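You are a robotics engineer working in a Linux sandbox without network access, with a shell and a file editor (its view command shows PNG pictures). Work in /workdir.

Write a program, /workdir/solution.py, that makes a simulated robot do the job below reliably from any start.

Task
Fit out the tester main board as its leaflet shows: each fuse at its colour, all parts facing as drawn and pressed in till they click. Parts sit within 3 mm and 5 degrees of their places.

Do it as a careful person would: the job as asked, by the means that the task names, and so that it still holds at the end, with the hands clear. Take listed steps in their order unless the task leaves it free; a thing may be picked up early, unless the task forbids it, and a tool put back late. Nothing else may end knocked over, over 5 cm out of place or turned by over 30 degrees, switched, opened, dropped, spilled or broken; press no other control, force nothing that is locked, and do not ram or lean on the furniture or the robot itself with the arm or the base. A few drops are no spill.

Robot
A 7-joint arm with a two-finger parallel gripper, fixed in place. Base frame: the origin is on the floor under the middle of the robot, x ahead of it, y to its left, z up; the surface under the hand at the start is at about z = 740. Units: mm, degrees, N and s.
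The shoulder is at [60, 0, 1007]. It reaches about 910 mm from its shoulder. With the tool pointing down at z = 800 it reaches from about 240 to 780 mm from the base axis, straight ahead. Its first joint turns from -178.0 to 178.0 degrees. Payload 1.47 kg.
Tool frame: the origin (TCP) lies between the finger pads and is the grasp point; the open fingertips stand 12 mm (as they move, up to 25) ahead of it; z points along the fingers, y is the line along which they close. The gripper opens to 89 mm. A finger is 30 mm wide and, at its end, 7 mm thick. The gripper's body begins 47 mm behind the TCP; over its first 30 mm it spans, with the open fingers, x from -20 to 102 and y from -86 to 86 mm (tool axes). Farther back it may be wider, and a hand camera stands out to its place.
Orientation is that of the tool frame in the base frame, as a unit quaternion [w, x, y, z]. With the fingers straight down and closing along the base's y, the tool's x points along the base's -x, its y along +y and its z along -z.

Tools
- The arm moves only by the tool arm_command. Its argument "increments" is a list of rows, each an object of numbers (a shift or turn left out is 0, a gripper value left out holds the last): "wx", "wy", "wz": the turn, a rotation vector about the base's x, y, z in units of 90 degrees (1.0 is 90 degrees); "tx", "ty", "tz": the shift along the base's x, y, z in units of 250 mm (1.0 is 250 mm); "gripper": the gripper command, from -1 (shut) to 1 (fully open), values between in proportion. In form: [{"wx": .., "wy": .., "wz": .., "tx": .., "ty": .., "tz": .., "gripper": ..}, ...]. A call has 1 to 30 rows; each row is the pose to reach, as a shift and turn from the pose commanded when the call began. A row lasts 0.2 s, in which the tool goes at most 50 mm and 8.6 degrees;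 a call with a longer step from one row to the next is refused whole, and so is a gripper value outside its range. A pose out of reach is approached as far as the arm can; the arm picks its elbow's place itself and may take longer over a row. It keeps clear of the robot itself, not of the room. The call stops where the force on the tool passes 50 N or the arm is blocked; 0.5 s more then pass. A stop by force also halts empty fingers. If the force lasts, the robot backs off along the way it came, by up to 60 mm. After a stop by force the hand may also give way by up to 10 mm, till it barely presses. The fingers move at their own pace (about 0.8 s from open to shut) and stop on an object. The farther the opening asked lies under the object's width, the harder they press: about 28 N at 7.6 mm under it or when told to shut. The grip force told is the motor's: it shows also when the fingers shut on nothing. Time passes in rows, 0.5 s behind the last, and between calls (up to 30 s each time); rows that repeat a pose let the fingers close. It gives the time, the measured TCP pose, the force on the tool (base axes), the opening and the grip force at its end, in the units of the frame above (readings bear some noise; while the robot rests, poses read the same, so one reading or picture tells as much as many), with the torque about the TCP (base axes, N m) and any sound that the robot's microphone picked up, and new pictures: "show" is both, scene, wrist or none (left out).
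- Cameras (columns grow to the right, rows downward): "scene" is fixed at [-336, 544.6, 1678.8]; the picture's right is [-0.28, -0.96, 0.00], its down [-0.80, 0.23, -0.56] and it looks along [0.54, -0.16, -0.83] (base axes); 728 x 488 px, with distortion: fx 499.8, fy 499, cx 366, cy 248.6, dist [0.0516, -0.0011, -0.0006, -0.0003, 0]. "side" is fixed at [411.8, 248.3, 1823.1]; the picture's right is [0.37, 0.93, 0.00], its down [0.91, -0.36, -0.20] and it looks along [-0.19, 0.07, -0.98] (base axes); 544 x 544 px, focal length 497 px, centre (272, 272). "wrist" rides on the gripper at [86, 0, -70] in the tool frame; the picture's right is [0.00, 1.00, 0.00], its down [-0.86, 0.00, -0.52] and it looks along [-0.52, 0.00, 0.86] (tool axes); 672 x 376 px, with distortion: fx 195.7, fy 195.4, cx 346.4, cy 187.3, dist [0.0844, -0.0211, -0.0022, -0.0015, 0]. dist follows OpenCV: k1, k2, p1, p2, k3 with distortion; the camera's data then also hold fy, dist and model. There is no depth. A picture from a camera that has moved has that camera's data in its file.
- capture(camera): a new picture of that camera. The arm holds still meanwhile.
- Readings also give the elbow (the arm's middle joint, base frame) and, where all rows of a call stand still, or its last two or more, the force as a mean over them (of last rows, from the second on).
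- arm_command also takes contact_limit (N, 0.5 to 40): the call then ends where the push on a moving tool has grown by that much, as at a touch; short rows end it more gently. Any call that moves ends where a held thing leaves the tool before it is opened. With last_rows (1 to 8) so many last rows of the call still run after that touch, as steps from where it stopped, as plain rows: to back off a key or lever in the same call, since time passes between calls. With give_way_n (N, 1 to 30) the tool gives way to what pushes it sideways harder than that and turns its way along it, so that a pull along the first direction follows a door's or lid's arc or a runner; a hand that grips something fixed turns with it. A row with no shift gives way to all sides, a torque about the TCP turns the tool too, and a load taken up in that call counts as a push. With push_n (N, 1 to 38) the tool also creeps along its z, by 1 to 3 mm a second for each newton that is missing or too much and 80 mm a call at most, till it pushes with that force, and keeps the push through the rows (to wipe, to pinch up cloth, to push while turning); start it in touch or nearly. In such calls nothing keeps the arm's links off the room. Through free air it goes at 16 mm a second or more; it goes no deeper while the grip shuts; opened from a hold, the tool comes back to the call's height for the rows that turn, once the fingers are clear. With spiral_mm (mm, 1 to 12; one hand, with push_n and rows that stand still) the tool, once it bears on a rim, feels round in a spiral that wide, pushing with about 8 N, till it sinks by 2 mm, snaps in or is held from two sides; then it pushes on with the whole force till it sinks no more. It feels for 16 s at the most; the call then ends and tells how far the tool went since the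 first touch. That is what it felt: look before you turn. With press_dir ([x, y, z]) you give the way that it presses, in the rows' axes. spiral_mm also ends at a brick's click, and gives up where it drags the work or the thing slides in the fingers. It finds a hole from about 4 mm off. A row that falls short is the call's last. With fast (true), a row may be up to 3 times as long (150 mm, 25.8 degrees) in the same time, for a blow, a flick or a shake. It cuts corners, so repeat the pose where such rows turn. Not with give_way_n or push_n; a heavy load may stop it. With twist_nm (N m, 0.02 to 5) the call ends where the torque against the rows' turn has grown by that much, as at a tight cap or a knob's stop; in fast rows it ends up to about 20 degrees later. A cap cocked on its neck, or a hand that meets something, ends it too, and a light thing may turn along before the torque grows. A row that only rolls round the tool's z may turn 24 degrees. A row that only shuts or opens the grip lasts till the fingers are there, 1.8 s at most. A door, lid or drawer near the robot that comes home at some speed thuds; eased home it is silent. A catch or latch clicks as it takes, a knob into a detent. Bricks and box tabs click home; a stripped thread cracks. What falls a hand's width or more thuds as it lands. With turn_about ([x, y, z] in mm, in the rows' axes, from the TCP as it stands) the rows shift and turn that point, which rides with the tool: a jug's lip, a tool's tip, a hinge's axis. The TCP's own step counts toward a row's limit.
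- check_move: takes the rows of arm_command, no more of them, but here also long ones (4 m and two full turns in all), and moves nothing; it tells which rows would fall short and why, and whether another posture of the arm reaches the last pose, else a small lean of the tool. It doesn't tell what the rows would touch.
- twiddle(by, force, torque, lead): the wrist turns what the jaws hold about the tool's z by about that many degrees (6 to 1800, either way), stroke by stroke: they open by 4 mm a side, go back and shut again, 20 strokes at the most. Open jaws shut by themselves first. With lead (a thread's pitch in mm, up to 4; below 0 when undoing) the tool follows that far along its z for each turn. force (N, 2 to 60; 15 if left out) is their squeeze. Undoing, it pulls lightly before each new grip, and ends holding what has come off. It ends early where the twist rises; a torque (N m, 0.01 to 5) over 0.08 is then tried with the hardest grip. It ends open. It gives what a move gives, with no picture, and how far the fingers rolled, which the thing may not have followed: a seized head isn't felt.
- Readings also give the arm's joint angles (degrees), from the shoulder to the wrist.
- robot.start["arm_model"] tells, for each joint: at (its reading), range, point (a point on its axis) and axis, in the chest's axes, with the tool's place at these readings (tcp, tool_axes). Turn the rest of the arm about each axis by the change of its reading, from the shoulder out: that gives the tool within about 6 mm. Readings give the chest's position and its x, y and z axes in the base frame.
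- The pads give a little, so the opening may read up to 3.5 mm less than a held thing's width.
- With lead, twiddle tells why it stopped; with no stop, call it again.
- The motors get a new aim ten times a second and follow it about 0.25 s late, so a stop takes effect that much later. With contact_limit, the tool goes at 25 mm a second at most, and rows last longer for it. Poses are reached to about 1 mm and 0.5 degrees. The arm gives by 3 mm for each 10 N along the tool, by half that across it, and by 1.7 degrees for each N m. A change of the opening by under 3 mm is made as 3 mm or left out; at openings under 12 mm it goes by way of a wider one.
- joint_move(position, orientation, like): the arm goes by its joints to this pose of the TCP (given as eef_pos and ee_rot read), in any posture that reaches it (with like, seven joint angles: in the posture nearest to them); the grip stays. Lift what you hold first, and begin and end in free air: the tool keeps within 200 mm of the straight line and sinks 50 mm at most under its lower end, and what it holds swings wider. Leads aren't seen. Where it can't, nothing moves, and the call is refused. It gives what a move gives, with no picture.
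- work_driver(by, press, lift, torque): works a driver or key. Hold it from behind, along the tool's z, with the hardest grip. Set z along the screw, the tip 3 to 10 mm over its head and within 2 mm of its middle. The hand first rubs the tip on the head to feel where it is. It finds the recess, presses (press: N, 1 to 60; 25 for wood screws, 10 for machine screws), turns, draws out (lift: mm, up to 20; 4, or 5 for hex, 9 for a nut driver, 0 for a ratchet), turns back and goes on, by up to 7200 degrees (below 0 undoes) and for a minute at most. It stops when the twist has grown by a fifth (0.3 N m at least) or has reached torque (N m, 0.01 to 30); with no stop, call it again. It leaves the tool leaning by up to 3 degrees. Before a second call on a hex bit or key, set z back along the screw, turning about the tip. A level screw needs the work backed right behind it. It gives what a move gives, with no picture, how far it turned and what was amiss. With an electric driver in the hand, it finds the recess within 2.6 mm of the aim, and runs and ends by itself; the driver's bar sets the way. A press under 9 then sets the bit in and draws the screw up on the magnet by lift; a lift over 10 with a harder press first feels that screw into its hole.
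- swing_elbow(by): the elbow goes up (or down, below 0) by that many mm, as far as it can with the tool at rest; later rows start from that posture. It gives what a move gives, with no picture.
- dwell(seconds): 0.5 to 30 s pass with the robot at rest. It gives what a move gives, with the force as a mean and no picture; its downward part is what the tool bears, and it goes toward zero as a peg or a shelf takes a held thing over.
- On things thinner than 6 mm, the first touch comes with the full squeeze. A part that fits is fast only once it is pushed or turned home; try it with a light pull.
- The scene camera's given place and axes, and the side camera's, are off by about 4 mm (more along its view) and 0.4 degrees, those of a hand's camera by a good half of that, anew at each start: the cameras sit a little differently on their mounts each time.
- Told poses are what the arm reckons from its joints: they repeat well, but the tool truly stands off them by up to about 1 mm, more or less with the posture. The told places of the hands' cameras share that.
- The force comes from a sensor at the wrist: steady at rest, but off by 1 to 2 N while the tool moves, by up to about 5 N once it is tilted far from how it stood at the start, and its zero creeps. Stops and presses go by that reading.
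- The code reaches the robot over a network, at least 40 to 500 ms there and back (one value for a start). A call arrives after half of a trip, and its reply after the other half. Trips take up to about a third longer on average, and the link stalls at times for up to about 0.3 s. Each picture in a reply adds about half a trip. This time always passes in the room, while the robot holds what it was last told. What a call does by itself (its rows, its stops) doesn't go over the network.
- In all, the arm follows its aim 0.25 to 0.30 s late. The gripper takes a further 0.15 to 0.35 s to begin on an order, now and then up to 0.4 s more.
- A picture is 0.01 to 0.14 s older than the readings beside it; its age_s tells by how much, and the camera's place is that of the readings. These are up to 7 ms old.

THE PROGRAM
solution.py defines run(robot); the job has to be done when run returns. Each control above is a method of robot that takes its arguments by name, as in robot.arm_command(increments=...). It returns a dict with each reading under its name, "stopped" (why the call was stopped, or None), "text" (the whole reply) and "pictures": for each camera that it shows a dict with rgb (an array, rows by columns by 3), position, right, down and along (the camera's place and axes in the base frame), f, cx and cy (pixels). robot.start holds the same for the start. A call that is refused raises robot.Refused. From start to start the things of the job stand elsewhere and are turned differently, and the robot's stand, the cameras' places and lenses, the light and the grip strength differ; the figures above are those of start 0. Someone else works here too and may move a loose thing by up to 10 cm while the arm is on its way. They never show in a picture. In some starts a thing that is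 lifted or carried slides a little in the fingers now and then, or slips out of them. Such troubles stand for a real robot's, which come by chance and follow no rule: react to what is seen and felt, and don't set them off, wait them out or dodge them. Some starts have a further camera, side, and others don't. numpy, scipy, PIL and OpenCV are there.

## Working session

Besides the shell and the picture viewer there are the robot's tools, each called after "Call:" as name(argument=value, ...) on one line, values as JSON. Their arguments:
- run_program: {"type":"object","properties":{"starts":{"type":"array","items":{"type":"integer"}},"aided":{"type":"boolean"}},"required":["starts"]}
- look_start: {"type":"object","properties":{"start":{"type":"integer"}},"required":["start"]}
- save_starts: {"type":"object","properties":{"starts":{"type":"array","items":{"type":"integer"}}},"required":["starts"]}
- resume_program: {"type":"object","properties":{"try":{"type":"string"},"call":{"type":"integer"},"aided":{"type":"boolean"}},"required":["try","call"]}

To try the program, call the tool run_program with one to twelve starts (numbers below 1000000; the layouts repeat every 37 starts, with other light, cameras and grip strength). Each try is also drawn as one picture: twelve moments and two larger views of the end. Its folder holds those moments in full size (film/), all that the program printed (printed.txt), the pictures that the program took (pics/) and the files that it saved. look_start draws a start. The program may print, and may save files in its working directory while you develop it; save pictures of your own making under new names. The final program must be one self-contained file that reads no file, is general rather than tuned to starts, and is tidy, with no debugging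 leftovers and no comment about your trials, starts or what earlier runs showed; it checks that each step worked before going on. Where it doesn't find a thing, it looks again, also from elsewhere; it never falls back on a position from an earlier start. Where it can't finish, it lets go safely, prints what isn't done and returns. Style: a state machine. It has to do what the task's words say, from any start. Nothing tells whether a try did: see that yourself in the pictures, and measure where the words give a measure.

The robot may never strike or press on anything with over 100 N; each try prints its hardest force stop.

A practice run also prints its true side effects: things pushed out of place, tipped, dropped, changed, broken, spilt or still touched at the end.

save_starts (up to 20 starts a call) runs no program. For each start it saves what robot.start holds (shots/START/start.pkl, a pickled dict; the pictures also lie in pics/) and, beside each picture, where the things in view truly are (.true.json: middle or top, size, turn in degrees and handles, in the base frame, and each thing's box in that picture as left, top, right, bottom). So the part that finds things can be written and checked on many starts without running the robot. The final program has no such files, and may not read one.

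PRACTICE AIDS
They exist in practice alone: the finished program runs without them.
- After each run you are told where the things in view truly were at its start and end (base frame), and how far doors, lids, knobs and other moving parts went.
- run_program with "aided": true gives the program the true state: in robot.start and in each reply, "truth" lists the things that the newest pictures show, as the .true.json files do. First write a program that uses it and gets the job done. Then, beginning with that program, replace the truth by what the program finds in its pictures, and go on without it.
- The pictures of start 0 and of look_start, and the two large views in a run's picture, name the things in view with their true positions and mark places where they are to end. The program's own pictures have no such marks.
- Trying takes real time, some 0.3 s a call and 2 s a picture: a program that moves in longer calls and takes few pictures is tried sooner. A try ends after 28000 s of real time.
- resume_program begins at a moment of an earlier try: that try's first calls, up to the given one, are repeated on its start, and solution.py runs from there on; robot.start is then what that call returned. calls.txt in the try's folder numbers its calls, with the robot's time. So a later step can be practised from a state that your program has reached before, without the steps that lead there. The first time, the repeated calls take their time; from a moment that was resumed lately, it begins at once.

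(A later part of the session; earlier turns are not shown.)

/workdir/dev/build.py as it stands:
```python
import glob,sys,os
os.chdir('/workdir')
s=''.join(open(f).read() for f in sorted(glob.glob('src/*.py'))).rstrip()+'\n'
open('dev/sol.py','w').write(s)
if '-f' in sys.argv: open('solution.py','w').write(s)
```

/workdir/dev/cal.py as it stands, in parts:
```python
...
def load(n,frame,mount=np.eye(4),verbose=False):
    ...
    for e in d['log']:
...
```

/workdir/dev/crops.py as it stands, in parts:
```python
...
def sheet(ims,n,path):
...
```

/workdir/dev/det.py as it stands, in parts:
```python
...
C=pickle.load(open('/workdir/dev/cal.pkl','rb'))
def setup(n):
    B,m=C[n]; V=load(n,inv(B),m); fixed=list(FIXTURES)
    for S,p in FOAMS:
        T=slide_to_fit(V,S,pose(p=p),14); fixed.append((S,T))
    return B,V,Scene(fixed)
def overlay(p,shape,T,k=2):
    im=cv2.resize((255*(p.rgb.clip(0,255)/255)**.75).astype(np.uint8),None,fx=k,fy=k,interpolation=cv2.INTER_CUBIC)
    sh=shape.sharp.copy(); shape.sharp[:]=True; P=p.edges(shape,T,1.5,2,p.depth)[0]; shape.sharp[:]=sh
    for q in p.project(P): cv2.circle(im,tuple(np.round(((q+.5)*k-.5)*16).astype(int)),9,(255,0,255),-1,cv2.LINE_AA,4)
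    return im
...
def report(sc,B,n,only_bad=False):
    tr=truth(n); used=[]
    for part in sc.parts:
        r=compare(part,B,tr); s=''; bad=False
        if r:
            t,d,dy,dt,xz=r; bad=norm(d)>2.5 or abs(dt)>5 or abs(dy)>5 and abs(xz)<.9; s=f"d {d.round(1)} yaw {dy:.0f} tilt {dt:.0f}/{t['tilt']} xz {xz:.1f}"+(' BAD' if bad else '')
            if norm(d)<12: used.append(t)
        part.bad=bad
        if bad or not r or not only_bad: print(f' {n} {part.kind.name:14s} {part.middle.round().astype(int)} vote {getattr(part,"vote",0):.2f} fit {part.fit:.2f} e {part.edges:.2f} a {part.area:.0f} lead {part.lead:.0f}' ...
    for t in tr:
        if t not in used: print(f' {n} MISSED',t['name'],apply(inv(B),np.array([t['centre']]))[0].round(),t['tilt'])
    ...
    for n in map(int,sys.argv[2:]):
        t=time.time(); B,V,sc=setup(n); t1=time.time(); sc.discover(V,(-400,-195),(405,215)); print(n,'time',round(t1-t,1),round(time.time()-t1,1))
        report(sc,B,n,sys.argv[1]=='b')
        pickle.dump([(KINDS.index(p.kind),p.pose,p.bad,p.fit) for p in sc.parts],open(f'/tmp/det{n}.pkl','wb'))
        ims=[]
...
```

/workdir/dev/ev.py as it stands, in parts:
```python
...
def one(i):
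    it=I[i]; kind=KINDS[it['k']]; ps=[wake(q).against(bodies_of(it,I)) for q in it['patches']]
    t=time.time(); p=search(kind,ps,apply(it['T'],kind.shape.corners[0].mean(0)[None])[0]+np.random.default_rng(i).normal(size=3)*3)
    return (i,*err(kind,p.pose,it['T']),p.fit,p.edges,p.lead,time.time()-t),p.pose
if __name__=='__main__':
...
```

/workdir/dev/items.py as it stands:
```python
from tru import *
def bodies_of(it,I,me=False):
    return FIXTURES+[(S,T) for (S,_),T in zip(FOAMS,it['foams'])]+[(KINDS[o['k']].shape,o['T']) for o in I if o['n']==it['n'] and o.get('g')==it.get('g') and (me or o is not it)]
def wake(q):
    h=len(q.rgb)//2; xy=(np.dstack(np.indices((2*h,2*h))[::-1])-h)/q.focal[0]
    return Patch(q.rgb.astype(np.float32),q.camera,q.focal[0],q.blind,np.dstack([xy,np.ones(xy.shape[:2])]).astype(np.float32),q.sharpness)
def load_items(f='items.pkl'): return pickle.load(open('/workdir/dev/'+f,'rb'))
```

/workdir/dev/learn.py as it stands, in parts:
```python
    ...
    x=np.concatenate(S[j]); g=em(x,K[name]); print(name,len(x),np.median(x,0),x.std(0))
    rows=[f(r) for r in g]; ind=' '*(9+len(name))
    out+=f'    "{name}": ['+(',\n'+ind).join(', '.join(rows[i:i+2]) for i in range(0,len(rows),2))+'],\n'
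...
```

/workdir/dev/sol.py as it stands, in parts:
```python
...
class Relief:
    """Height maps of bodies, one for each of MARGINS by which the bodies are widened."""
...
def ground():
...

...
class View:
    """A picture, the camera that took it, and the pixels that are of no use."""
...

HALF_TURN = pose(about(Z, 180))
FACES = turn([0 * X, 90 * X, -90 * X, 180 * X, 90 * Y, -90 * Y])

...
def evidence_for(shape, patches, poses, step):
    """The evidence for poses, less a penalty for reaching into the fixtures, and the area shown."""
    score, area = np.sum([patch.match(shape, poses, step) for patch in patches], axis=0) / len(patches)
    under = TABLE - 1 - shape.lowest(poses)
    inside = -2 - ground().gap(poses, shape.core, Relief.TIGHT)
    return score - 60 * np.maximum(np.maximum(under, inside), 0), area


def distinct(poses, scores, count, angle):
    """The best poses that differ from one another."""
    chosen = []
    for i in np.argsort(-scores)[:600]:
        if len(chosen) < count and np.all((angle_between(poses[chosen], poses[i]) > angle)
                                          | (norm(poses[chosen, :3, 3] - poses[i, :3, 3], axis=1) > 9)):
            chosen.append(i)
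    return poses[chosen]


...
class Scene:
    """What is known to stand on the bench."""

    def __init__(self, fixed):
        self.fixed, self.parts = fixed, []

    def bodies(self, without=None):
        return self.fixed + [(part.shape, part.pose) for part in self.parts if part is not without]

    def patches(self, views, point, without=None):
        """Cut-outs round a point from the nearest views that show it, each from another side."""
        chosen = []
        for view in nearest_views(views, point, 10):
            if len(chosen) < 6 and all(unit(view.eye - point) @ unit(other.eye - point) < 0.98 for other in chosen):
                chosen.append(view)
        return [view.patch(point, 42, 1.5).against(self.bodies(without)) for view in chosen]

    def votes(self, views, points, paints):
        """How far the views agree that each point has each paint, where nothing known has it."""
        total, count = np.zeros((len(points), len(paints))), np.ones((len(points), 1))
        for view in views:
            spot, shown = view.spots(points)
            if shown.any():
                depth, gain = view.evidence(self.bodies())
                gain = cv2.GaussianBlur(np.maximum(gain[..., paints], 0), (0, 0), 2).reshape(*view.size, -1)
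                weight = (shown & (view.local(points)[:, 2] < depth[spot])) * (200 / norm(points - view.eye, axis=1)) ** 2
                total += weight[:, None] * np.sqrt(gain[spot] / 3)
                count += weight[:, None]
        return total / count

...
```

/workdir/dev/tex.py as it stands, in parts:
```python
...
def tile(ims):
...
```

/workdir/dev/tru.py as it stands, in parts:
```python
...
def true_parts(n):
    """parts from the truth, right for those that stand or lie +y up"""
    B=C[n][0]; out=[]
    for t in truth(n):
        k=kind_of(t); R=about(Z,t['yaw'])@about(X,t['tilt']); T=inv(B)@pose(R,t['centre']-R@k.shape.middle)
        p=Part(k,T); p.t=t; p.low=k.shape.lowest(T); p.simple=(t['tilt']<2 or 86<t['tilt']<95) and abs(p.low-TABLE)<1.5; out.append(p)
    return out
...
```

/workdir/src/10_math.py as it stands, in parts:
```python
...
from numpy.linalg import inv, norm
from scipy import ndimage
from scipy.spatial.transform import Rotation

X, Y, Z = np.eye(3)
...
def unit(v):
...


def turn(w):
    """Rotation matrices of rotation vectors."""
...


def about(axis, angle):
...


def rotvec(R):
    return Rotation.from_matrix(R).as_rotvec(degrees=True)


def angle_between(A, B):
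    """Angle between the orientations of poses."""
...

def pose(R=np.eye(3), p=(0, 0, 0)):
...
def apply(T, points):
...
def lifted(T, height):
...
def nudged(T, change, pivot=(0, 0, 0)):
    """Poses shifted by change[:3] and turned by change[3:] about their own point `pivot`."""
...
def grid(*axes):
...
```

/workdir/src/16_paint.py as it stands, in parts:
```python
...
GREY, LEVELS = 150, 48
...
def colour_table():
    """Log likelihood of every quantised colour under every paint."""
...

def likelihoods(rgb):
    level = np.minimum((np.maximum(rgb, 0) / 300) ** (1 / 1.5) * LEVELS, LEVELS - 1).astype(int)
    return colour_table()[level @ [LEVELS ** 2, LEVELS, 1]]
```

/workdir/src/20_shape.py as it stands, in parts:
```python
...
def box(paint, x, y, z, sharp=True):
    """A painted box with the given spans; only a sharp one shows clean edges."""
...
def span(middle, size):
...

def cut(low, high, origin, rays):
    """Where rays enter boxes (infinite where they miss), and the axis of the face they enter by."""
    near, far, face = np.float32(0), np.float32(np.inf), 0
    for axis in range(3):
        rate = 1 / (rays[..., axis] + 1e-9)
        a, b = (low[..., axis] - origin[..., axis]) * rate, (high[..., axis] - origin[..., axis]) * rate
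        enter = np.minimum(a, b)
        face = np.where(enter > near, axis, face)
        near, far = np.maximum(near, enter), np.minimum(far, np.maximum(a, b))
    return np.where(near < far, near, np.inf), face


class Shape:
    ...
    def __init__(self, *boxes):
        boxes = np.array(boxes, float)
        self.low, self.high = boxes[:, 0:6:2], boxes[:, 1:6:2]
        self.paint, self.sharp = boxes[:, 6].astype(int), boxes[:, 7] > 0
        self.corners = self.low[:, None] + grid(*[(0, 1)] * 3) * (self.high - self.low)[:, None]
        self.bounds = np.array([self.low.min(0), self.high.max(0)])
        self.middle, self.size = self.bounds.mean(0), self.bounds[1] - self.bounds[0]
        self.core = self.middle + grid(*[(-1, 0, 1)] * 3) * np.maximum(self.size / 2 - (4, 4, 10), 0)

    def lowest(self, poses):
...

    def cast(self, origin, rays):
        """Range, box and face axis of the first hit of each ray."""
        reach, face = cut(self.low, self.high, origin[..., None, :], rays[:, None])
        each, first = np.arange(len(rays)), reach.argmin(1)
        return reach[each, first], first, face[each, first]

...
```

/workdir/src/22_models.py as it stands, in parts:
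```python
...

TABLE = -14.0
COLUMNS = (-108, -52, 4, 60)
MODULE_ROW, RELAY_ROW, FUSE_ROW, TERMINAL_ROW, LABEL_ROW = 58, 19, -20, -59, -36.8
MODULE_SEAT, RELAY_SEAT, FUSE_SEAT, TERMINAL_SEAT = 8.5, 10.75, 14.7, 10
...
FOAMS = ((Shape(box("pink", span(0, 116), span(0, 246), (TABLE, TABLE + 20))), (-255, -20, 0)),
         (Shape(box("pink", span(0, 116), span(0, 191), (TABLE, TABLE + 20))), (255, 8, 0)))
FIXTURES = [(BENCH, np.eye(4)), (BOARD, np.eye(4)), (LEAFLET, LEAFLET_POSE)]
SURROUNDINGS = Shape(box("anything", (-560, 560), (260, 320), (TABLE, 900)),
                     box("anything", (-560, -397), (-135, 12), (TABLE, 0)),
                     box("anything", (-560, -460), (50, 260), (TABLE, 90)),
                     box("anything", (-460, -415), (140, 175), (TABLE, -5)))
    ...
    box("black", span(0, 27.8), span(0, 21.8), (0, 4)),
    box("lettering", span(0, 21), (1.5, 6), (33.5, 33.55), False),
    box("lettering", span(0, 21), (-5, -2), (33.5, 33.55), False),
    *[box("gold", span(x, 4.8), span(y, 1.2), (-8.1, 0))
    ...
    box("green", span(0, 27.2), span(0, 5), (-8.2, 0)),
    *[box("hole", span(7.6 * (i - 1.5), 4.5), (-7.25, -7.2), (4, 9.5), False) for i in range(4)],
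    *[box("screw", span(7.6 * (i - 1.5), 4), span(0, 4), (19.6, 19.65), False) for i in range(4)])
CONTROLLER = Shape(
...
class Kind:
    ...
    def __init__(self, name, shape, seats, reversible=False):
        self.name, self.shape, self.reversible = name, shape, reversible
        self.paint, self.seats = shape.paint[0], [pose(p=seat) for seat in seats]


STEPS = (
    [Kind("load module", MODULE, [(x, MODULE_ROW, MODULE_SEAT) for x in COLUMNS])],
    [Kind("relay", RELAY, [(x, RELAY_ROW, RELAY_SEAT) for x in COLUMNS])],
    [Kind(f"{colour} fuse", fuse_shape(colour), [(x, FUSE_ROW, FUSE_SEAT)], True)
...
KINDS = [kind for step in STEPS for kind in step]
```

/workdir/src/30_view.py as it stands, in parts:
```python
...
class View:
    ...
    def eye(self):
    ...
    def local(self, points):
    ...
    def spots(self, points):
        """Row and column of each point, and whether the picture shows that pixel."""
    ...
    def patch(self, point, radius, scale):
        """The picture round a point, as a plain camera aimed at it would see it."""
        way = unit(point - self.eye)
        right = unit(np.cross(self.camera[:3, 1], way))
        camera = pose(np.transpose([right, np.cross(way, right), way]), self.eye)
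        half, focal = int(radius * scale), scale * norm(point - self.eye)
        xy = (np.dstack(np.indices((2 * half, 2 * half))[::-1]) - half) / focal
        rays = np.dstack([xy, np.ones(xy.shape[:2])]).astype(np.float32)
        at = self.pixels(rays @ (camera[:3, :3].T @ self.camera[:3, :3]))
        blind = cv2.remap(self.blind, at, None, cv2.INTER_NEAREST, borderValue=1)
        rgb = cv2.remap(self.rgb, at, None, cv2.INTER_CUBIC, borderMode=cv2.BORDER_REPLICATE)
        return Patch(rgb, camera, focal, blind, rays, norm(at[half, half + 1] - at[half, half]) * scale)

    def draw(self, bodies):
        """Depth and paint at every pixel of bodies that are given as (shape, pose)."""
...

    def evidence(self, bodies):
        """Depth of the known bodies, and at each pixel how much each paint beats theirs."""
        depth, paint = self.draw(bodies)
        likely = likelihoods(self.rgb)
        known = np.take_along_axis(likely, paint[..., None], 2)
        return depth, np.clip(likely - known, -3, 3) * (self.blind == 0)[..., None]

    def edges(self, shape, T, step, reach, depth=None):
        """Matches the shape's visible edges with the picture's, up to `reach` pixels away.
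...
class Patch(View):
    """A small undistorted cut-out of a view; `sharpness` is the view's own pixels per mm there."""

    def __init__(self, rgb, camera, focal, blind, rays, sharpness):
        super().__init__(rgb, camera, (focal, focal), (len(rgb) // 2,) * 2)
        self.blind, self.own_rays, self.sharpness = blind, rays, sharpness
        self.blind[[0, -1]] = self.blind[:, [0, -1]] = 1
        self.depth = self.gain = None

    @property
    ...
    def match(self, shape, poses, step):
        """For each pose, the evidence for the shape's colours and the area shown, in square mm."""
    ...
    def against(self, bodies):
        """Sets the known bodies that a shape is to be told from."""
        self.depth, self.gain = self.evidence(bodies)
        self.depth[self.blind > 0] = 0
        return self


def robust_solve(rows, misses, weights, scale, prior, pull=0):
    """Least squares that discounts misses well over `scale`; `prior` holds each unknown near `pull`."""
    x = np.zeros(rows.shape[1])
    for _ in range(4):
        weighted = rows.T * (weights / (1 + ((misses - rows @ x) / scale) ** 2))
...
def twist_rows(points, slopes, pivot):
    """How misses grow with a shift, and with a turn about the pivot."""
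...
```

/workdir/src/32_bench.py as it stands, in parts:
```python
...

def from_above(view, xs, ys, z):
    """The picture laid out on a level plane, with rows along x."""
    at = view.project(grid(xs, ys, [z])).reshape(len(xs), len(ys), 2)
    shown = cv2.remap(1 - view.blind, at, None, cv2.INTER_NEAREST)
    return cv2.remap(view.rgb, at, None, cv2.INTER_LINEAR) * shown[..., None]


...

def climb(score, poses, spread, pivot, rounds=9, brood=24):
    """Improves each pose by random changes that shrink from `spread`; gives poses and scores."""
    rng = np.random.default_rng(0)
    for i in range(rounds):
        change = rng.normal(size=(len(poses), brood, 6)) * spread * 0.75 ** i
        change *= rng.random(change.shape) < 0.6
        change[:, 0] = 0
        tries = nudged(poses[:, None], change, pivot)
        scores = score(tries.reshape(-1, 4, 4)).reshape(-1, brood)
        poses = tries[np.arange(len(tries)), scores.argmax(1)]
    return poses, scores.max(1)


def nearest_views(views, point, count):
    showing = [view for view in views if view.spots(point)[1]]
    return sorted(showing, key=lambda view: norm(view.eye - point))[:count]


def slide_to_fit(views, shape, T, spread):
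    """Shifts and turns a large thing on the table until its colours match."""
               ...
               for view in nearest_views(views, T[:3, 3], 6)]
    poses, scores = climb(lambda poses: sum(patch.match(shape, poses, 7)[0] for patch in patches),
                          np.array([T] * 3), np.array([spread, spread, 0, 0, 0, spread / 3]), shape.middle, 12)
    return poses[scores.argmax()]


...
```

View /tmp/a.png

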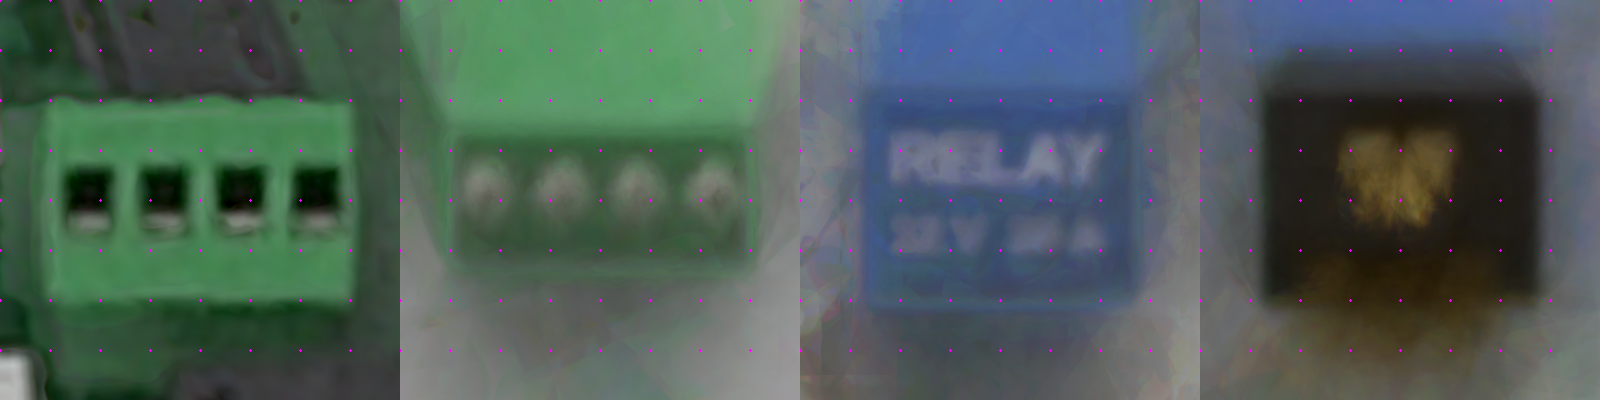

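```bash
cd /workdir; python3 - <<'E'
s=open('src/22_models.py').read()
s=s.replace('span(0, 21), (1.5, 6), (33.5','span(0, 21.4), (1.7, 6.8), (33.5').replace('span(0, 21), (-5, -2), (33.5','span(0, 21), (-5.2, -1.7), (33.5')
s=s.replace('''box("hole", span(7.6 * (i - 1.5), 4.5), (-7.25, -7.2), (4, 9.5), False)''','''box("hole", span(7.6 * (i - 1.5), 4.8), (-7.25, -7.2), (6.7, 13.3))''')
s=s.replace('span(7.6 * (i - 1.5), 4), span(0, 4), (19.6','span(7.6 * (i - 1.5), 4), span(0.7, 4), (19.6')
s=s.replace('''box("anything", (-560, -397), (-135, 12)''','''box("anything", (-560, -400), (-135, 12)''')
open('src/22_models.py','w').write(s)
s=open('src/10_math.py').read()
s=s.replace('from scipy import ndimage\n','from scipy.spatial import ConvexHull\n')
s=s.replace('''def rotvec(R):''','''def swing(a, b):
    """The least rotation that takes direction a to direction b."""
    axis = np.cross(a, b)
    return about(unit(axis + 1e-9 * np.cross(a, (0.3, 0.5, 0.8))), np.degrees(np.arctan2(norm(axis), a @ b)))


def rotvec(R):''')
open('src/10_math.py','w').write(s)
s=open('src/20_shape.py').read()
s=s.replace('''    def cast(self''','''    @cached_property
    def rests(self):
        """The directions that point down in the ways that the shape can rest on a level top."""
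        centre = np.average((self.low + self.high) / 2, 0, (self.high - self.low).prod(1))
        facets = np.unique(ConvexHull(self.corners.reshape(-1, 3) - centre).equations.round(3), axis=0)
        plumb_lines = unit(facets[:, None, :3] + 0.1 * self.DIRECTIONS)
        through = (plumb_lines @ facets[:, :3].T / -facets[:, 3]).argmax(2)
        return unit(facets[(through == np.arange(len(facets))[:, None]).all(1), :3])

    def cast(self''')
open('src/20_shape.py','w').write(s)
s=open('src/32_bench.py').read()
a=s.index('def climb'); b=s.index('def nearest_views')
s=s[:a]+'''def climb(score, poses, moves, pivot, rounds, brood=16):
    """Improves each pose by ever smaller random mixes of some moves; gives poses and scores."""
    rng = np.random.default_rng(0)
    for i in range(rounds):
        mix = rng.normal(size=(len(poses), brood, len(moves))) * 0.75 ** i
        mix *= rng.random(mix.shape) < 0.6
        mix[:, 0] = 0
        tries = nudged(poses[:, None], mix @ moves, pivot)
        scores = score(tries.reshape(-1, 4, 4)).reshape(-1, brood)
        poses = tries[np.arange(len(tries)), scores.argmax(1)]
    return poses, scores.max(1)


'''+s[b:]
s=s.replace('np.array([T] * 3), np.array([spread, spread, 0, 0, 0, spread / 3]), shape.middle, 12)','np.array([T] * 3), spread * SLIDE * [1, 1, 1, 1, 1, 0.1], shape.middle, 12, 24)')
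s=s.replace('''def from_above(''','''FREE = np.diag([1.0, 1, 1, 3, 3, 3])
LEVEL, SLIDE = FREE[[0, 1, 2, 5]], FREE[[0, 1, 5]]


def from_above(''',1)
open('src/32_bench.py','w').write(s)
E
cat > src/34_parts.py <<'E'


# ---------------------------------------------------------------- finding the parts

HALF_TURN = pose(about(Z, 180))
FACES = turn([0 * X, 90 * X, -90 * X, 180 * X, 90 * Y, -90 * Y])
QUARTER_TURNS = (about(Z, np.arange(4) * 90)[:, None] @ FACES).reshape(-1, 3, 3)


class Fit:
    """A pose of a shape and how well it explains some pictures.

    `colours` and `edges` tell how well each match; `lead` is its score's lead over other ways to lie.
    """

    def __init__(self, shape, patches, T, moves, reaches=(3, 2, 2)):
        for reach in reaches:
            found = [patch.edges(shape, T, 1.5, reach, patch.depth) for patch in patches]
            points, slopes, misses, weights = map(np.concatenate, zip(*found))
            rows = twist_rows(points, slopes, apply(T, shape.middle[None])) @ moves.T
            mix = robust_solve(rows, misses, weights, reach / 3, np.full(len(moves), 3.0))
            T = nudged(T, mix @ moves, shape.middle)
        (evidence,), (self.area,) = evidence_for(shape, patches, T[None], 1.2)
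        self.pose, self.colours = T, evidence / (self.area + 50)
        self.edges = weights @ np.exp(-(misses - rows @ mix) ** 2) / (len(weights) + 10)
        self.score, self.lead = evidence + 2.5 * self.edges * self.area, 0

    @property
    def quality(self):
        return self.colours + 2.5 * self.edges


def evidence_for(shape, patches, poses, step):
    """The evidence for poses, less a penalty for reaching into the fixtures, and the area shown."""
    score, area = np.sum([patch.match(shape, poses, step) for patch in patches], axis=0) / len(patches)
    under = TABLE - 1 - shape.lowest(poses)
    inside = -2 - ground().gap(poses, shape.core, Relief.TIGHT)
    return score - 60 * np.maximum(np.maximum(under, inside), 0), area


def improve(shape, patches, poses, moves, step=2.5, rounds=6):
    return climb(lambda tries: evidence_for(shape, patches, tries, step)[0], poses, moves, shape.middle, rounds)


def distinct(poses, scores, count, angle):
    """The best poses that differ from one another."""
    chosen = []
    for i in np.argsort(-scores)[:600]:
        if len(chosen) < count and np.all((angle_between(poses[chosen], poses[i]) > angle)
                                          | (norm(poses[chosen, :3, 3] - poses[i, :3, 3], axis=1) > 9)):
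            chosen.append(i)
    return poses[chosen]


def at_rest(shape, T):
    """The nearest pose in which the shape rests on a level top, and the moves that keep it so."""
    downs = shape.rests @ T[:3, :3].T
    T = nudged(T, np.r_[0, 0, 0, rotvec(swing(downs[downs[:, 2].argmin()], -Z))], shape.middle)
    gap = shape.lowest(T) - TABLE
    return (lifted(T, -gap), SLIDE) if gap < 5 else (T, LEVEL)


def judge(kind, patches, poses):
    """The best fit near some poses: as they are, turned back to front, or laid to rest."""
    shape = kind.shape
    if not kind.reversible:
        poses = np.concatenate([poses, poses @ HALF_TURN])
    poses = distinct(*improve(shape, patches, poses, 1.3 * FREE), 4, 15)
    fits = [Fit(shape, patches, T, FREE) for T in poses]
    for T, moves in [at_rest(shape, fit.pose) for fit in fits]:
        fits.append(Fit(shape, patches, improve(shape, patches, T[None], moves)[0][0], moves))
        fits[-1].score *= 1.03
    best = max(fits, key=lambda fit: fit.score)
    best.lead = best.score - max([0] + [fit.score for fit in fits if kind.turned(fit.pose, best.pose) > 30])
    return best


def search(kind, patches, point):
    """The best fit of a kind of part near a point, however it may lie; None if nothing comes close."""
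    shape, rng = kind.shape, np.random.default_rng(1)
    body = shape.corners[0].mean(0)
    level = (about(Z, np.arange(0, 360, 12))[:, None] @ FACES).reshape(-1, 3, 3)
    R = np.concatenate([np.tile(level, (6, 1, 1)), Rotation.random(2000, random_state=1).as_matrix()])
    poses = pose(R, point + rng.normal(size=(len(R), 3)) * 3.5 - R @ body)
    poses = distinct(poses, evidence_for(shape, patches[:4], poses, 4.5)[0], 40, 25)
    poses, scores = improve(shape, patches[:4], poses, 4 * FREE, 4.5, 7)
    if scores.max() < 200:
        return None
    rolled = poses[scores.argmax()] @ pose(QUARTER_TURNS, shape.middle - QUARTER_TURNS @ shape.middle)
    poses = np.concatenate([distinct(poses, scores, 8, 25), rolled])
    return judge(kind, patches, distinct(*improve(shape, patches, poses, 2.5 * FREE, 3.5), 4, 25))


class Part:
    """A part on the bench: where it lies, the views taken since it got there, its seat once it is in."""

    def __init__(self, kind, fit, views):
        self.kind, self.shape, self.fit, self.pose, self.views = kind, kind.shape, fit, fit.pose, list(views)
        self.seat, self.failed_grasps = None, []

    @property
    def middle(self):
        return apply(self.pose, self.shape.middle[None])[0]


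class Scene:
    """What is known to stand on the bench."""
    BELIEVABLE = 2.3

    def __init__(self):
        self.foams, self.parts = [(shape, pose(p=place)) for shape, place in FOAMS], []

    def bodies(self, *without):
        return FIXTURES + self.foams + [(part.shape, part.pose) for part in self.parts if part not in without]

    def loose(self):
        return [part for part in self.parts if part.seat is None]

    def missing(self, kind):
        return len(kind.seats) - sum(part.kind is kind for part in self.parts)

    def patches(self, views, point, without=None):
        """Cut-outs round a point from the nearest views that show it, each from another side."""
        chosen = []
        for view in nearest_views(views, point, 12):
            if len(chosen) < 6 and all(unit(view.eye - point) @ unit(other.eye - point) < 0.99 for other in chosen):
                chosen.append(view)
        return [view.patch(point, 42, 1.5).against(self.bodies(without)) for view in chosen]

    def refit(self, part):
        patches = self.patches(part.views, part.middle, part)
        if patches:
            part.fit = judge(part.kind, patches, part.pose[None])
            part.pose = part.fit.pose

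    def votes(self, views, points, paints):
        """How far the views agree that each point has each paint, where nothing known has it."""
        total, count = np.zeros((len(points), len(paints))), np.ones((len(points), 1))
        for view in views:
            spot, shown = view.spots(points)
            if shown.any():
                depth, gain = view.evidence(self.bodies(), paints)
                gain = cv2.GaussianBlur(np.maximum(gain, 0), (0, 0), 2).reshape(gain.shape)
                shown &= view.local(points)[:, 2] < depth[spot]
                weight = (shown * (200 / norm(points - view.eye, axis=1)) ** 2)[:, None]
                total, count = total + weight * np.sqrt(gain[spot] / 3), count + weight
        return total / count

    def discover(self, views, low=(-400, -195), high=(405, 215)):
        """Adds the missing parts that the views show between two corners of the bench."""
        paints, known = sorted({kind.paint for kind in KINDS}), len(self.parts)
        points = grid(np.arange(low[0], high[0], 5), np.arange(low[1], high[1], 5), np.arange(TABLE + 4, 46, 5))
        votes = self.votes(views, points, paints)
        votes[:, [all(self.missing(kind) == 0 for kind in KINDS if kind.paint == paint) for paint in paints]] = 0
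        surroundings = Relief([(SURROUNDINGS, np.eye(4))])
        for _ in range(80):
            i, j = np.unravel_index(votes.argmax(), votes.shape)
            if votes[i, j] < 0.25:
                break
            likely = [kind for kind in KINDS if votes[i, paints.index(kind.paint)] > 0.6 * votes[i, j]]
            votes[norm(points - points[i], axis=1) < 16, j] = 0
            patches = self.patches(views, points[i])
            if not patches or np.median([patch.central(paints[j]) for patch in patches]) < 0.3:
                continue
            fits = [(search(kind, patches, points[i]), kind) for kind in likely]
            fit, kind = max(fits, key=lambda found: found[0].score if found[0] else 0)
            if fit and fit.quality > self.BELIEVABLE:
                part = Part(kind, fit, views)
                if surroundings.gap(pose(p=part.middle * (1, 1, 0)), TABLE * Z[None], Relief.TIGHT) >= 0:
                    self.parts.append(part)
                votes[(abs(apply(inv(fit.pose), points) - kind.shape.middle) < kind.shape.size / 2 + 4).all(1)] = 0
        for part in self.parts[known:]:
            self.refit(part)
        for part in sorted(self.parts[known:], key=lambda part: part.fit.quality):
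            if self.missing(part.kind) < 0 or part.fit.quality < self.BELIEVABLE:
                self.parts.remove(part)
E
python3 - <<'E'
s=open('/workdir/src/30_view.py').read()
s=s.replace('''    def evidence(self, bodies):
        """Depth of the known bodies, and at each pixel how much each paint beats theirs."""
        depth, paint = self.draw(bodies)
        likely = likelihoods(self.rgb)
        known = np.take_along_axis(likely, paint[..., None], 2)
        return depth, np.clip(likely - known, -3, 3) * (self.blind == 0)[..., None]
''','''    def evidence(self, bodies, paints=slice(None)):
        """Depth of the known bodies, and at each pixel how much each paint beats theirs."""
        depth, paint = self.draw(bodies)
        colour = colour_numbers(self.rgb)
        gain = colour_table()[:, paints][colour] - colour_table()[colour, paint][..., None]
        return depth, np.clip(gain, -3, 3) * (self.blind == 0)[..., None]
''')
s=s.replace('''        self.depth[self.blind > 0] = 0
        return self
''','''        self.depth[self.blind > 0] = 0
        return self

    def central(self, paint):
        """The evidence for a paint in the middle of the patch."""
        middle = slice(len(self.rgb) // 2 - 3, len(self.rgb) // 2 + 4)
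        return np.maximum(self.gain[middle, middle, paint], 0).mean()
''')
s=s.replace(''', norm(at[half, half + 1] - at[half, half]) * scale)''',')').replace('''"""A small undistorted cut-out of a view; `sharpness` is the view's own pixels per mm there."""''','"""A small undistorted cut-out of a view."""').replace(', rays, sharpness):',', rays):').replace('self.blind, self.own_rays, self.sharpness = blind, rays, sharpness','self.blind, self.own_rays = blind, rays')
open('/workdir/src/30_view.py','w').write(s)
s=open('/workdir/src/16_paint.py').read()
s=s.replace('def likelihoods(rgb):','def colour_numbers(rgb):').replace('return colour_table()[level @ [LEVELS ** 2, LEVELS, 1]]','return level @ [LEVELS ** 2, LEVELS, 1]')
open('/workdir/src/16_paint.py','w').write(s)
s=open('/workdir/src/22_models.py').read()
s=s.replace('''for seat in seats]
''','''for seat in seats]

    def turned(self, A, B):
        """The angle between two poses of such a part."""
        return min(angle_between(A, B), angle_between(A @ HALF_TURN, B) if self.reversible else 180)
''')
s=s.replace('''TABLE = -14.0
''','''TABLE = -14.0
HALF_TURN = pose(about(Z, 180))
''')
open('/workdir/src/22_models.py','w').write(s)
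s=open('/workdir/src/34_parts.py').read().replace('HALF_TURN = pose(about(Z, 180))\n','');open('/workdir/src/34_parts.py','w').write(s)
import re
s=open('/workdir/dev/items.py').read().replace(',q.sharpness)',')');open('/workdir/dev/items.py','w').write(s)
s=open('/workdir/dev/ev.py').read().replace('p.fit,p.edges','p.colours,p.edges');open('/workdir/dev/ev.py','w').write(s)
s=open('/workdir/dev/tru.py').read().replace('p=Part(k,T);','p=mkpart(k,T);');open('/workdir/dev/tru.py','w').write(s)
s=open('/workdir/dev/det.py').read()
a=s.index('def setup'); b=s.index('def overlay')
s=s[:a]+'''import types
def mkpart(k,T): return Part(k,types.SimpleNamespace(pose=T),[])
def setup(n):
    B,m=C[n]; V=load(n,inv(B),m); sc=Scene(); sc.foams=[(S,slide_to_fit(V,S,T,14)) for S,T in sc.foams]
    return B,V,sc
'''+s[b:]
s=s.replace('''vote {getattr(part,"vote",0):.2f} fit {part.fit:.2f} e {part.edges:.2f} a {part.area:.0f} lead {part.lead:.0f}''','''c {part.fit.colours:.1f} e {part.fit.edges:.2f} a {part.fit.area:.0f} l {part.fit.lead:.0f}''').replace('sc.discover(V,(-400,-195),(405,215))','sc.discover(V)').replace('p.bad,p.fit)','p.bad,p.fit.quality)')
s=s.replace("        ims=[]\n","        pickle.dump([T for _,T in sc.foams],open(f'/tmp/foam{n}.pkl','wb')); ims=[]\n")
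open('/workdir/dev/det.py','w').write(s)
s=open('/workdir/src/15_paint.py').read()
s=re.sub(r'"hole": \[.*\],','"hole": [(0.8, -2.0, -0.25, -0.2, 0.35, 0.25, 0.2), (0.2, -1.2, -0.1, -0.1, 0.4, 0.12, 0.12)],',s);open('/workdir/src/15_paint.py','w').write(s)
E
cd dev; python3 build.py; export OMP_NUM_THREADS=1 OPENBLAS_NUM_THREADS=1; python3 -c "
from cal import *
for k in KINDS[:3]+KINDS[-2:]: print(k.name,k.shape.rests.round(2).tolist())"; python3 ev.py mrtfc
```

```text
load module [[-1.0, -0.0, 0.06], [-0.85, 0.0, -0.53], [0.0, -1.0, 0.01], [-0.0, -0.0, -1.0], [-0.0, -0.0, 1.0], [-0.0, 0.62, 0.78], [0.0, 0.99, 0.15], [0.85, -0.0, -0.53], [1.0, 0.0, 0.06]]
relay [[-1.0, -0.0, 0.01], [0.0, -1.0, 0.01], [-0.0, -0.0, -1.0], [-0.0, -0.0, 1.0], [-0.0, 1.0, 0.01], [1.0, 0.0, 0.01]]
green fuse [[-1.0, -0.0, -0.0], [0.0, -1.0, -0.06], [-0.0, -0.0, 1.0], [-0.0, 1.0, -0.06], [1.0, -0.0, 0.0]]
terminal block [[-1.0, -0.0, -0.0], [0.0, -1.0, 0.0], [-0.0, -0.0, -1.0], [0.0, -0.0, 1.0], [0.0, 1.0, -0.0], [1.0, -0.0, -0.0]]
controller [[-0.99, -0.0, 0.15], [-0.91, 0.0, -0.41], [0.0, 0.0, -1.0], [-0.0, 0.0, 1.0], [-0.0, 0.99, 0.14], [0.91, -0.0, -0.41], [0.99, -0.0, 0.15]]
m 48 bad 3 pct50/90 d [1.16 2.31] a [1.4  6.49] fit [0.76 1.04 1.37] e [0.39 0.46 0.54] lead [144. 285. 537.] t 0.87
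  #52 s4 S d2.7 a8 flip0 fit0.6 e0.34 l46
  #70 s6 S d4.9 a15 flip0 fit1.2 e0.47 l442
  #102 s10 ? d0.8 a113 flip0 fit1.6 e0.65 l736
  #153 s20 S d3.1 a6 flip0 fit1.4 e0.44 l456
r 48 bad 1 pct50/90 d [0.68 1.48] a [0.48 0.78] fit [2.35 2.48 2.68] e [0.47 0.54 0.63] lead [ 18. 166. 377.] t 0.6
  #140 s13  d5.6 a51 flip1 fit1.7 e0.32 l68
t 48 bad 1 pct50/90 d [1.02 1.38] a [0.39 1.39] fit [1.75 2.29 2.7 ] e [0.38 0.5  0.65] lead [245. 561. 707.] t 0.38
  #82 s6 ? d1.1 a114 flip0 fit1.7 e0.74 l222
  #97 s9 S d6.2 a86 flip0 fit2.3 e0.32 l73
  #116 s10 ? d0.9 a1 flip0 fit2.1 e0.59 l866
  #148 s13 ? d1.7 a1 flip0 fit2.4 e0.69 l841
  #166 s20 ? d1.6 a0 flip0 fit2.2 e0.66 l844
  #199 s24 ? d1.6 a0 flip0 fit2.7 e0.51 l595
  #201 s24 ? d3.0 a1 flip0 fit2.7 e0.51 l604
  #202 s24 ? d1.5 a0 flip0 fit2.2 e0.56 l757
f 48 bad 0 pct50/90 d [0.84 1.31] a [0.56 1.09] fit [1.92 2.09 2.25] e [0.42 0.55 0.69] lead [298. 544. 672.] t 0.39
c 12 bad 3 pct50/90 d [1.3 2.9] a [4.01 6.76] fit [0.97 0.99 1.41] e [0.35 0.5  0.59] lead [  83.  379. 1057.] t 0.75
  #33 s1  d2.9 a2 flip0 fit1.3 e0.46 l1743
  #101 s9  d0.5 a18 flip0 fit1.2 e0.74 l1838
  #135 s12 ? d15.2 a100 flip0 fit1.4 e0.36 l1125
  #152 s13  d2.9 a2 flip0 fit2.0 e0.57 l362
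```

```bash
cd /workdir/dev; cat > dbg.py <<'E'
from items import *
I=load_items(sys.argv[1]); ims=[]
for i in map(int,sys.argv[2:]):
    it=I[i]; kind=KINDS[it['k']]; S=kind.shape; ps=[wake(q).against(bodies_of(it,I)) for q in it['patches']]
    p=search(kind,ps,apply(it['T'],S.corners[0].mean(0)[None])[0]+np.random.default_rng(i).normal(size=3)*3); t=Fit(S,ps,it['T'],FREE)
    for f in (p,t): print(i,f.pose[:3,3].round(),f'{f.score:.0f} c{f.colours:.2f} e{f.edges:.2f} a{f.area:.0f}',ground().gap(f.pose,S.core,0).round(1),end=' | ')
    print()
    for q in (ps*4)[:4]:
        ims+=[overlay(q,S,t.pose)[36:216,36:216]]
    for q in (ps*4)[:4]:
        d,pa=q.draw([(S,t.pose)]); g=np.take_along_axis(q.gain,np.where(d<1e3,pa,S.paint[0])[...,None],2)[...,0]
        im=np.dstack([128-g*42,128+g*42,(d<1e3)*120]).astype(np.uint8); ims+=[cv2.resize(im,None,fx=2,fy=2)[36:216,36:216]]
sheet(ims,8,'/tmp/a.png')
E
python3 dbg.py items.pkl 97 140 52 70 153
```

```text
97 [311. 110.  -2.] 1764 c2.26 e0.32 a539 6.1 | 97 [305. 107.  -7.] 2162 c2.67 e0.74 a449 3.9 | 
140 [-33.  -5.   7.] 2804 c1.73 e0.32 a1067 0.3 | 140 [-24.  -5.   7.] 2918 c1.86 e0.56 a869 8.9 | 
52 [350. 115.  -7.] 1236 c0.57 e0.34 a824 10.0 | 52 [350. 117.  -6.] 1359 c0.63 e0.45 a753 10.4 | 
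70 [326. -69.  -5.] 2030 c1.17 e0.47 a838 8.4 | 70 [331. -68.  -7.] 2025 c1.14 e0.61 a740 9.5 | 
153 [ 275. -156.   -7.] 2347 c1.41 e0.44 a882 10.0 | 153 [ 275. -158.   -9.] 2133 c1.36 e0.49 a801 7.6 | 
```

View /tmp/a.png

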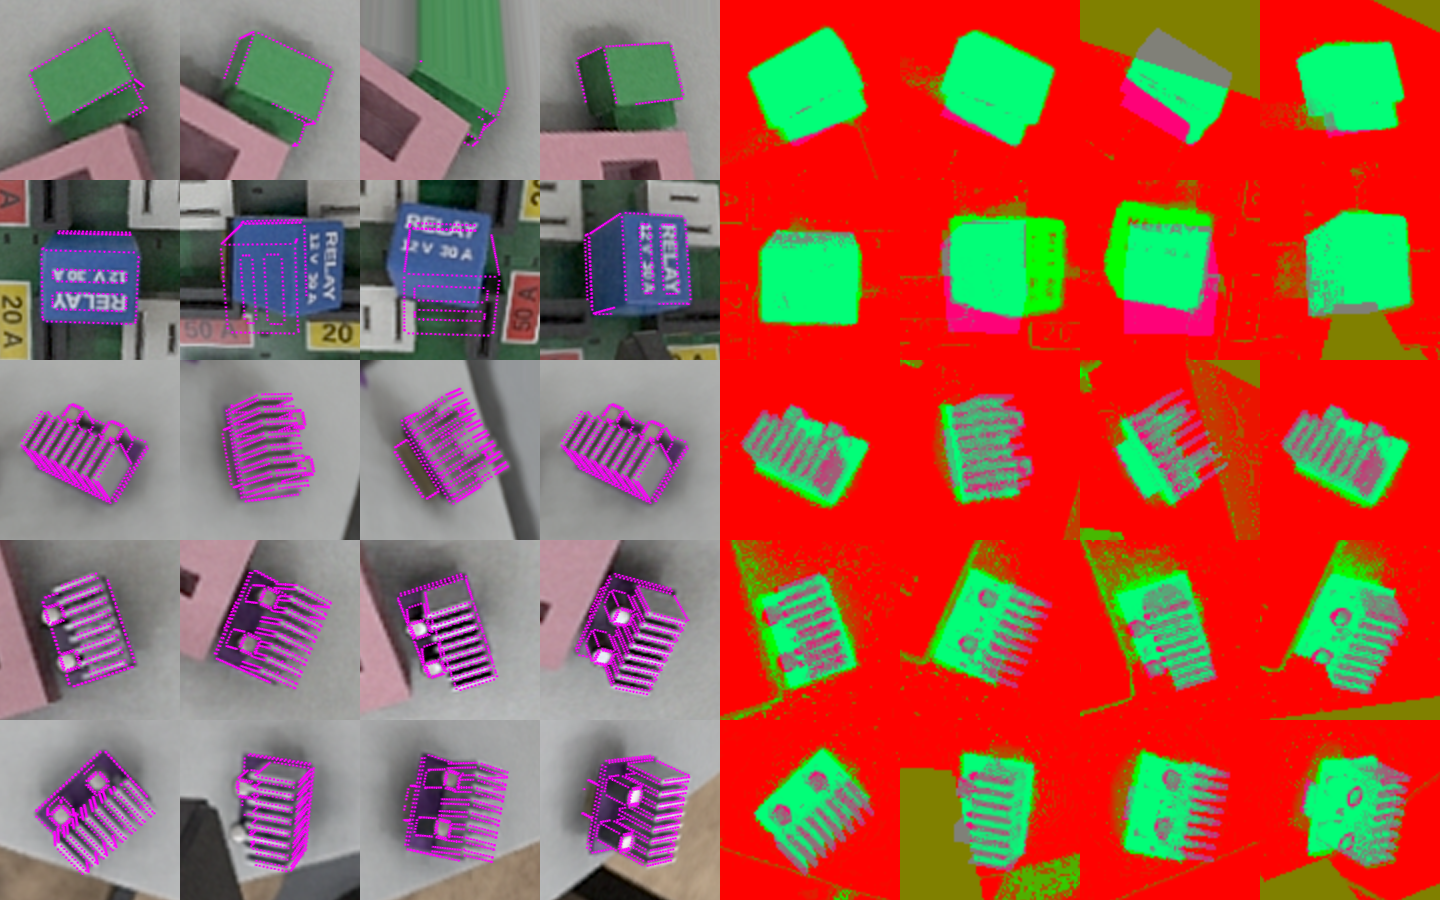

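```bash
cd /workdir; python3 - <<'E'
s=open('src/34_parts.py').read()
s=s.replace('''        self.score, self.lead = evidence + 2.5 * self.edges * self.area, 0
''','''        self.score, self.lead = evidence + 2.5 * self.edges * shape.typical_area, 0
''')
open('src/34_parts.py','w').write(s)
s=open('src/20_shape.py').read()
s=s.replace('''        self.core =''','''        self.typical_area = 0.45 * self.size @ np.roll(self.size, 1)
        self.core =''')
open('src/20_shape.py','w').write(s)
s=open('dev/learn.py').read()
s=s.replace("    rows=[f(r)","    if name=='table': g[:,0]*=.92; g=np.r_[g,[[.08,-1.3,0,0,.4,.05,.06]]]\n    if name=='hole' and len(x)<3000: g=np.array([(0.8, -2.0, -0.25, -0.2, 0.35, 0.25, 0.2), (0.2, -1.2, -0.1, -0.1, 0.4, 0.12, 0.12)])\n    rows=[f(r)")
open('dev/learn.py','w').write(s)
E
cd dev; python3 build.py; cat > foam.py <<'E'
from det import *
ims=[]
for n in (9,0,6,21):
    B,V,sc=setup(n)
    for S,T in sc.foams:
        ps=[v.patch(T[:3,3],170,1).against(FIXTURES) for v in nearest_views(V,T[:3,3],6)]
        f=Fit(S,ps,T,SLIDE,(8,6,4,3,2)); print(n,T[:2,3],rotvec(T[:3,:3])[2].round(1),f.pose[:2,3],rotvec(f.pose[:3,:3])[2].round(1),round(f.edges,2))
        A=np.array([from_above(View(v.rgb,inv(f.pose)@v.camera,v.focal,v.centre,v.lens),np.arange(-80,80,.5),np.arange(140,-140,-.5),6) for v in nearest_views(V,T[:3,3],5)]); A[A.sum(-1)==0]=np.nan
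        im=np.nan_to_num(np.nanmedian(A,0)).transpose(1,0,2).clip(0,255).astype(np.uint8).copy()
        h=S.size[1]; cv2.rectangle(im,(160-116,int(280-h)),(160+116,int(280+h)),(0,0,255),1)
        for a in range(0,320,40):
            for b in range(0,560,40): cv2.circle(im,(a,b),1,(0,0,255),-1)
        ims.append(im)
sheet(ims,4,'/tmp/a.png')
E
export OMP_NUM_THREADS=1 OPENBLAS_NUM_THREADS=1; python3 foam.py 2>&1 | grep -v -i warn
```

```text
9 [-255.    -18.53] 0.0 [-255.05  -19.77] -0.0 0.74
9 [254.95   9.56] 0.1 [254.85   8.69] -0.1 0.73
0 [-254.75  -19.19] -0.5 [-255.1   -19.92] -0.0 0.72
0 [255.9    7.81] -0.0 [254.94   8.58] 0.0 0.74
6 [-254.98  -19.33] 0.2 [-254.81  -19.92] -0.0 0.75
6 [254.83   9.65] -0.1 [254.96   8.62] -0.0 0.73
21 [-254.13  -19.29] -0.5 [-254.91  -19.84] -0.0 0.72
21 [254.52  10.13] -0.1 [254.81   8.56] 0.0 0.77
```

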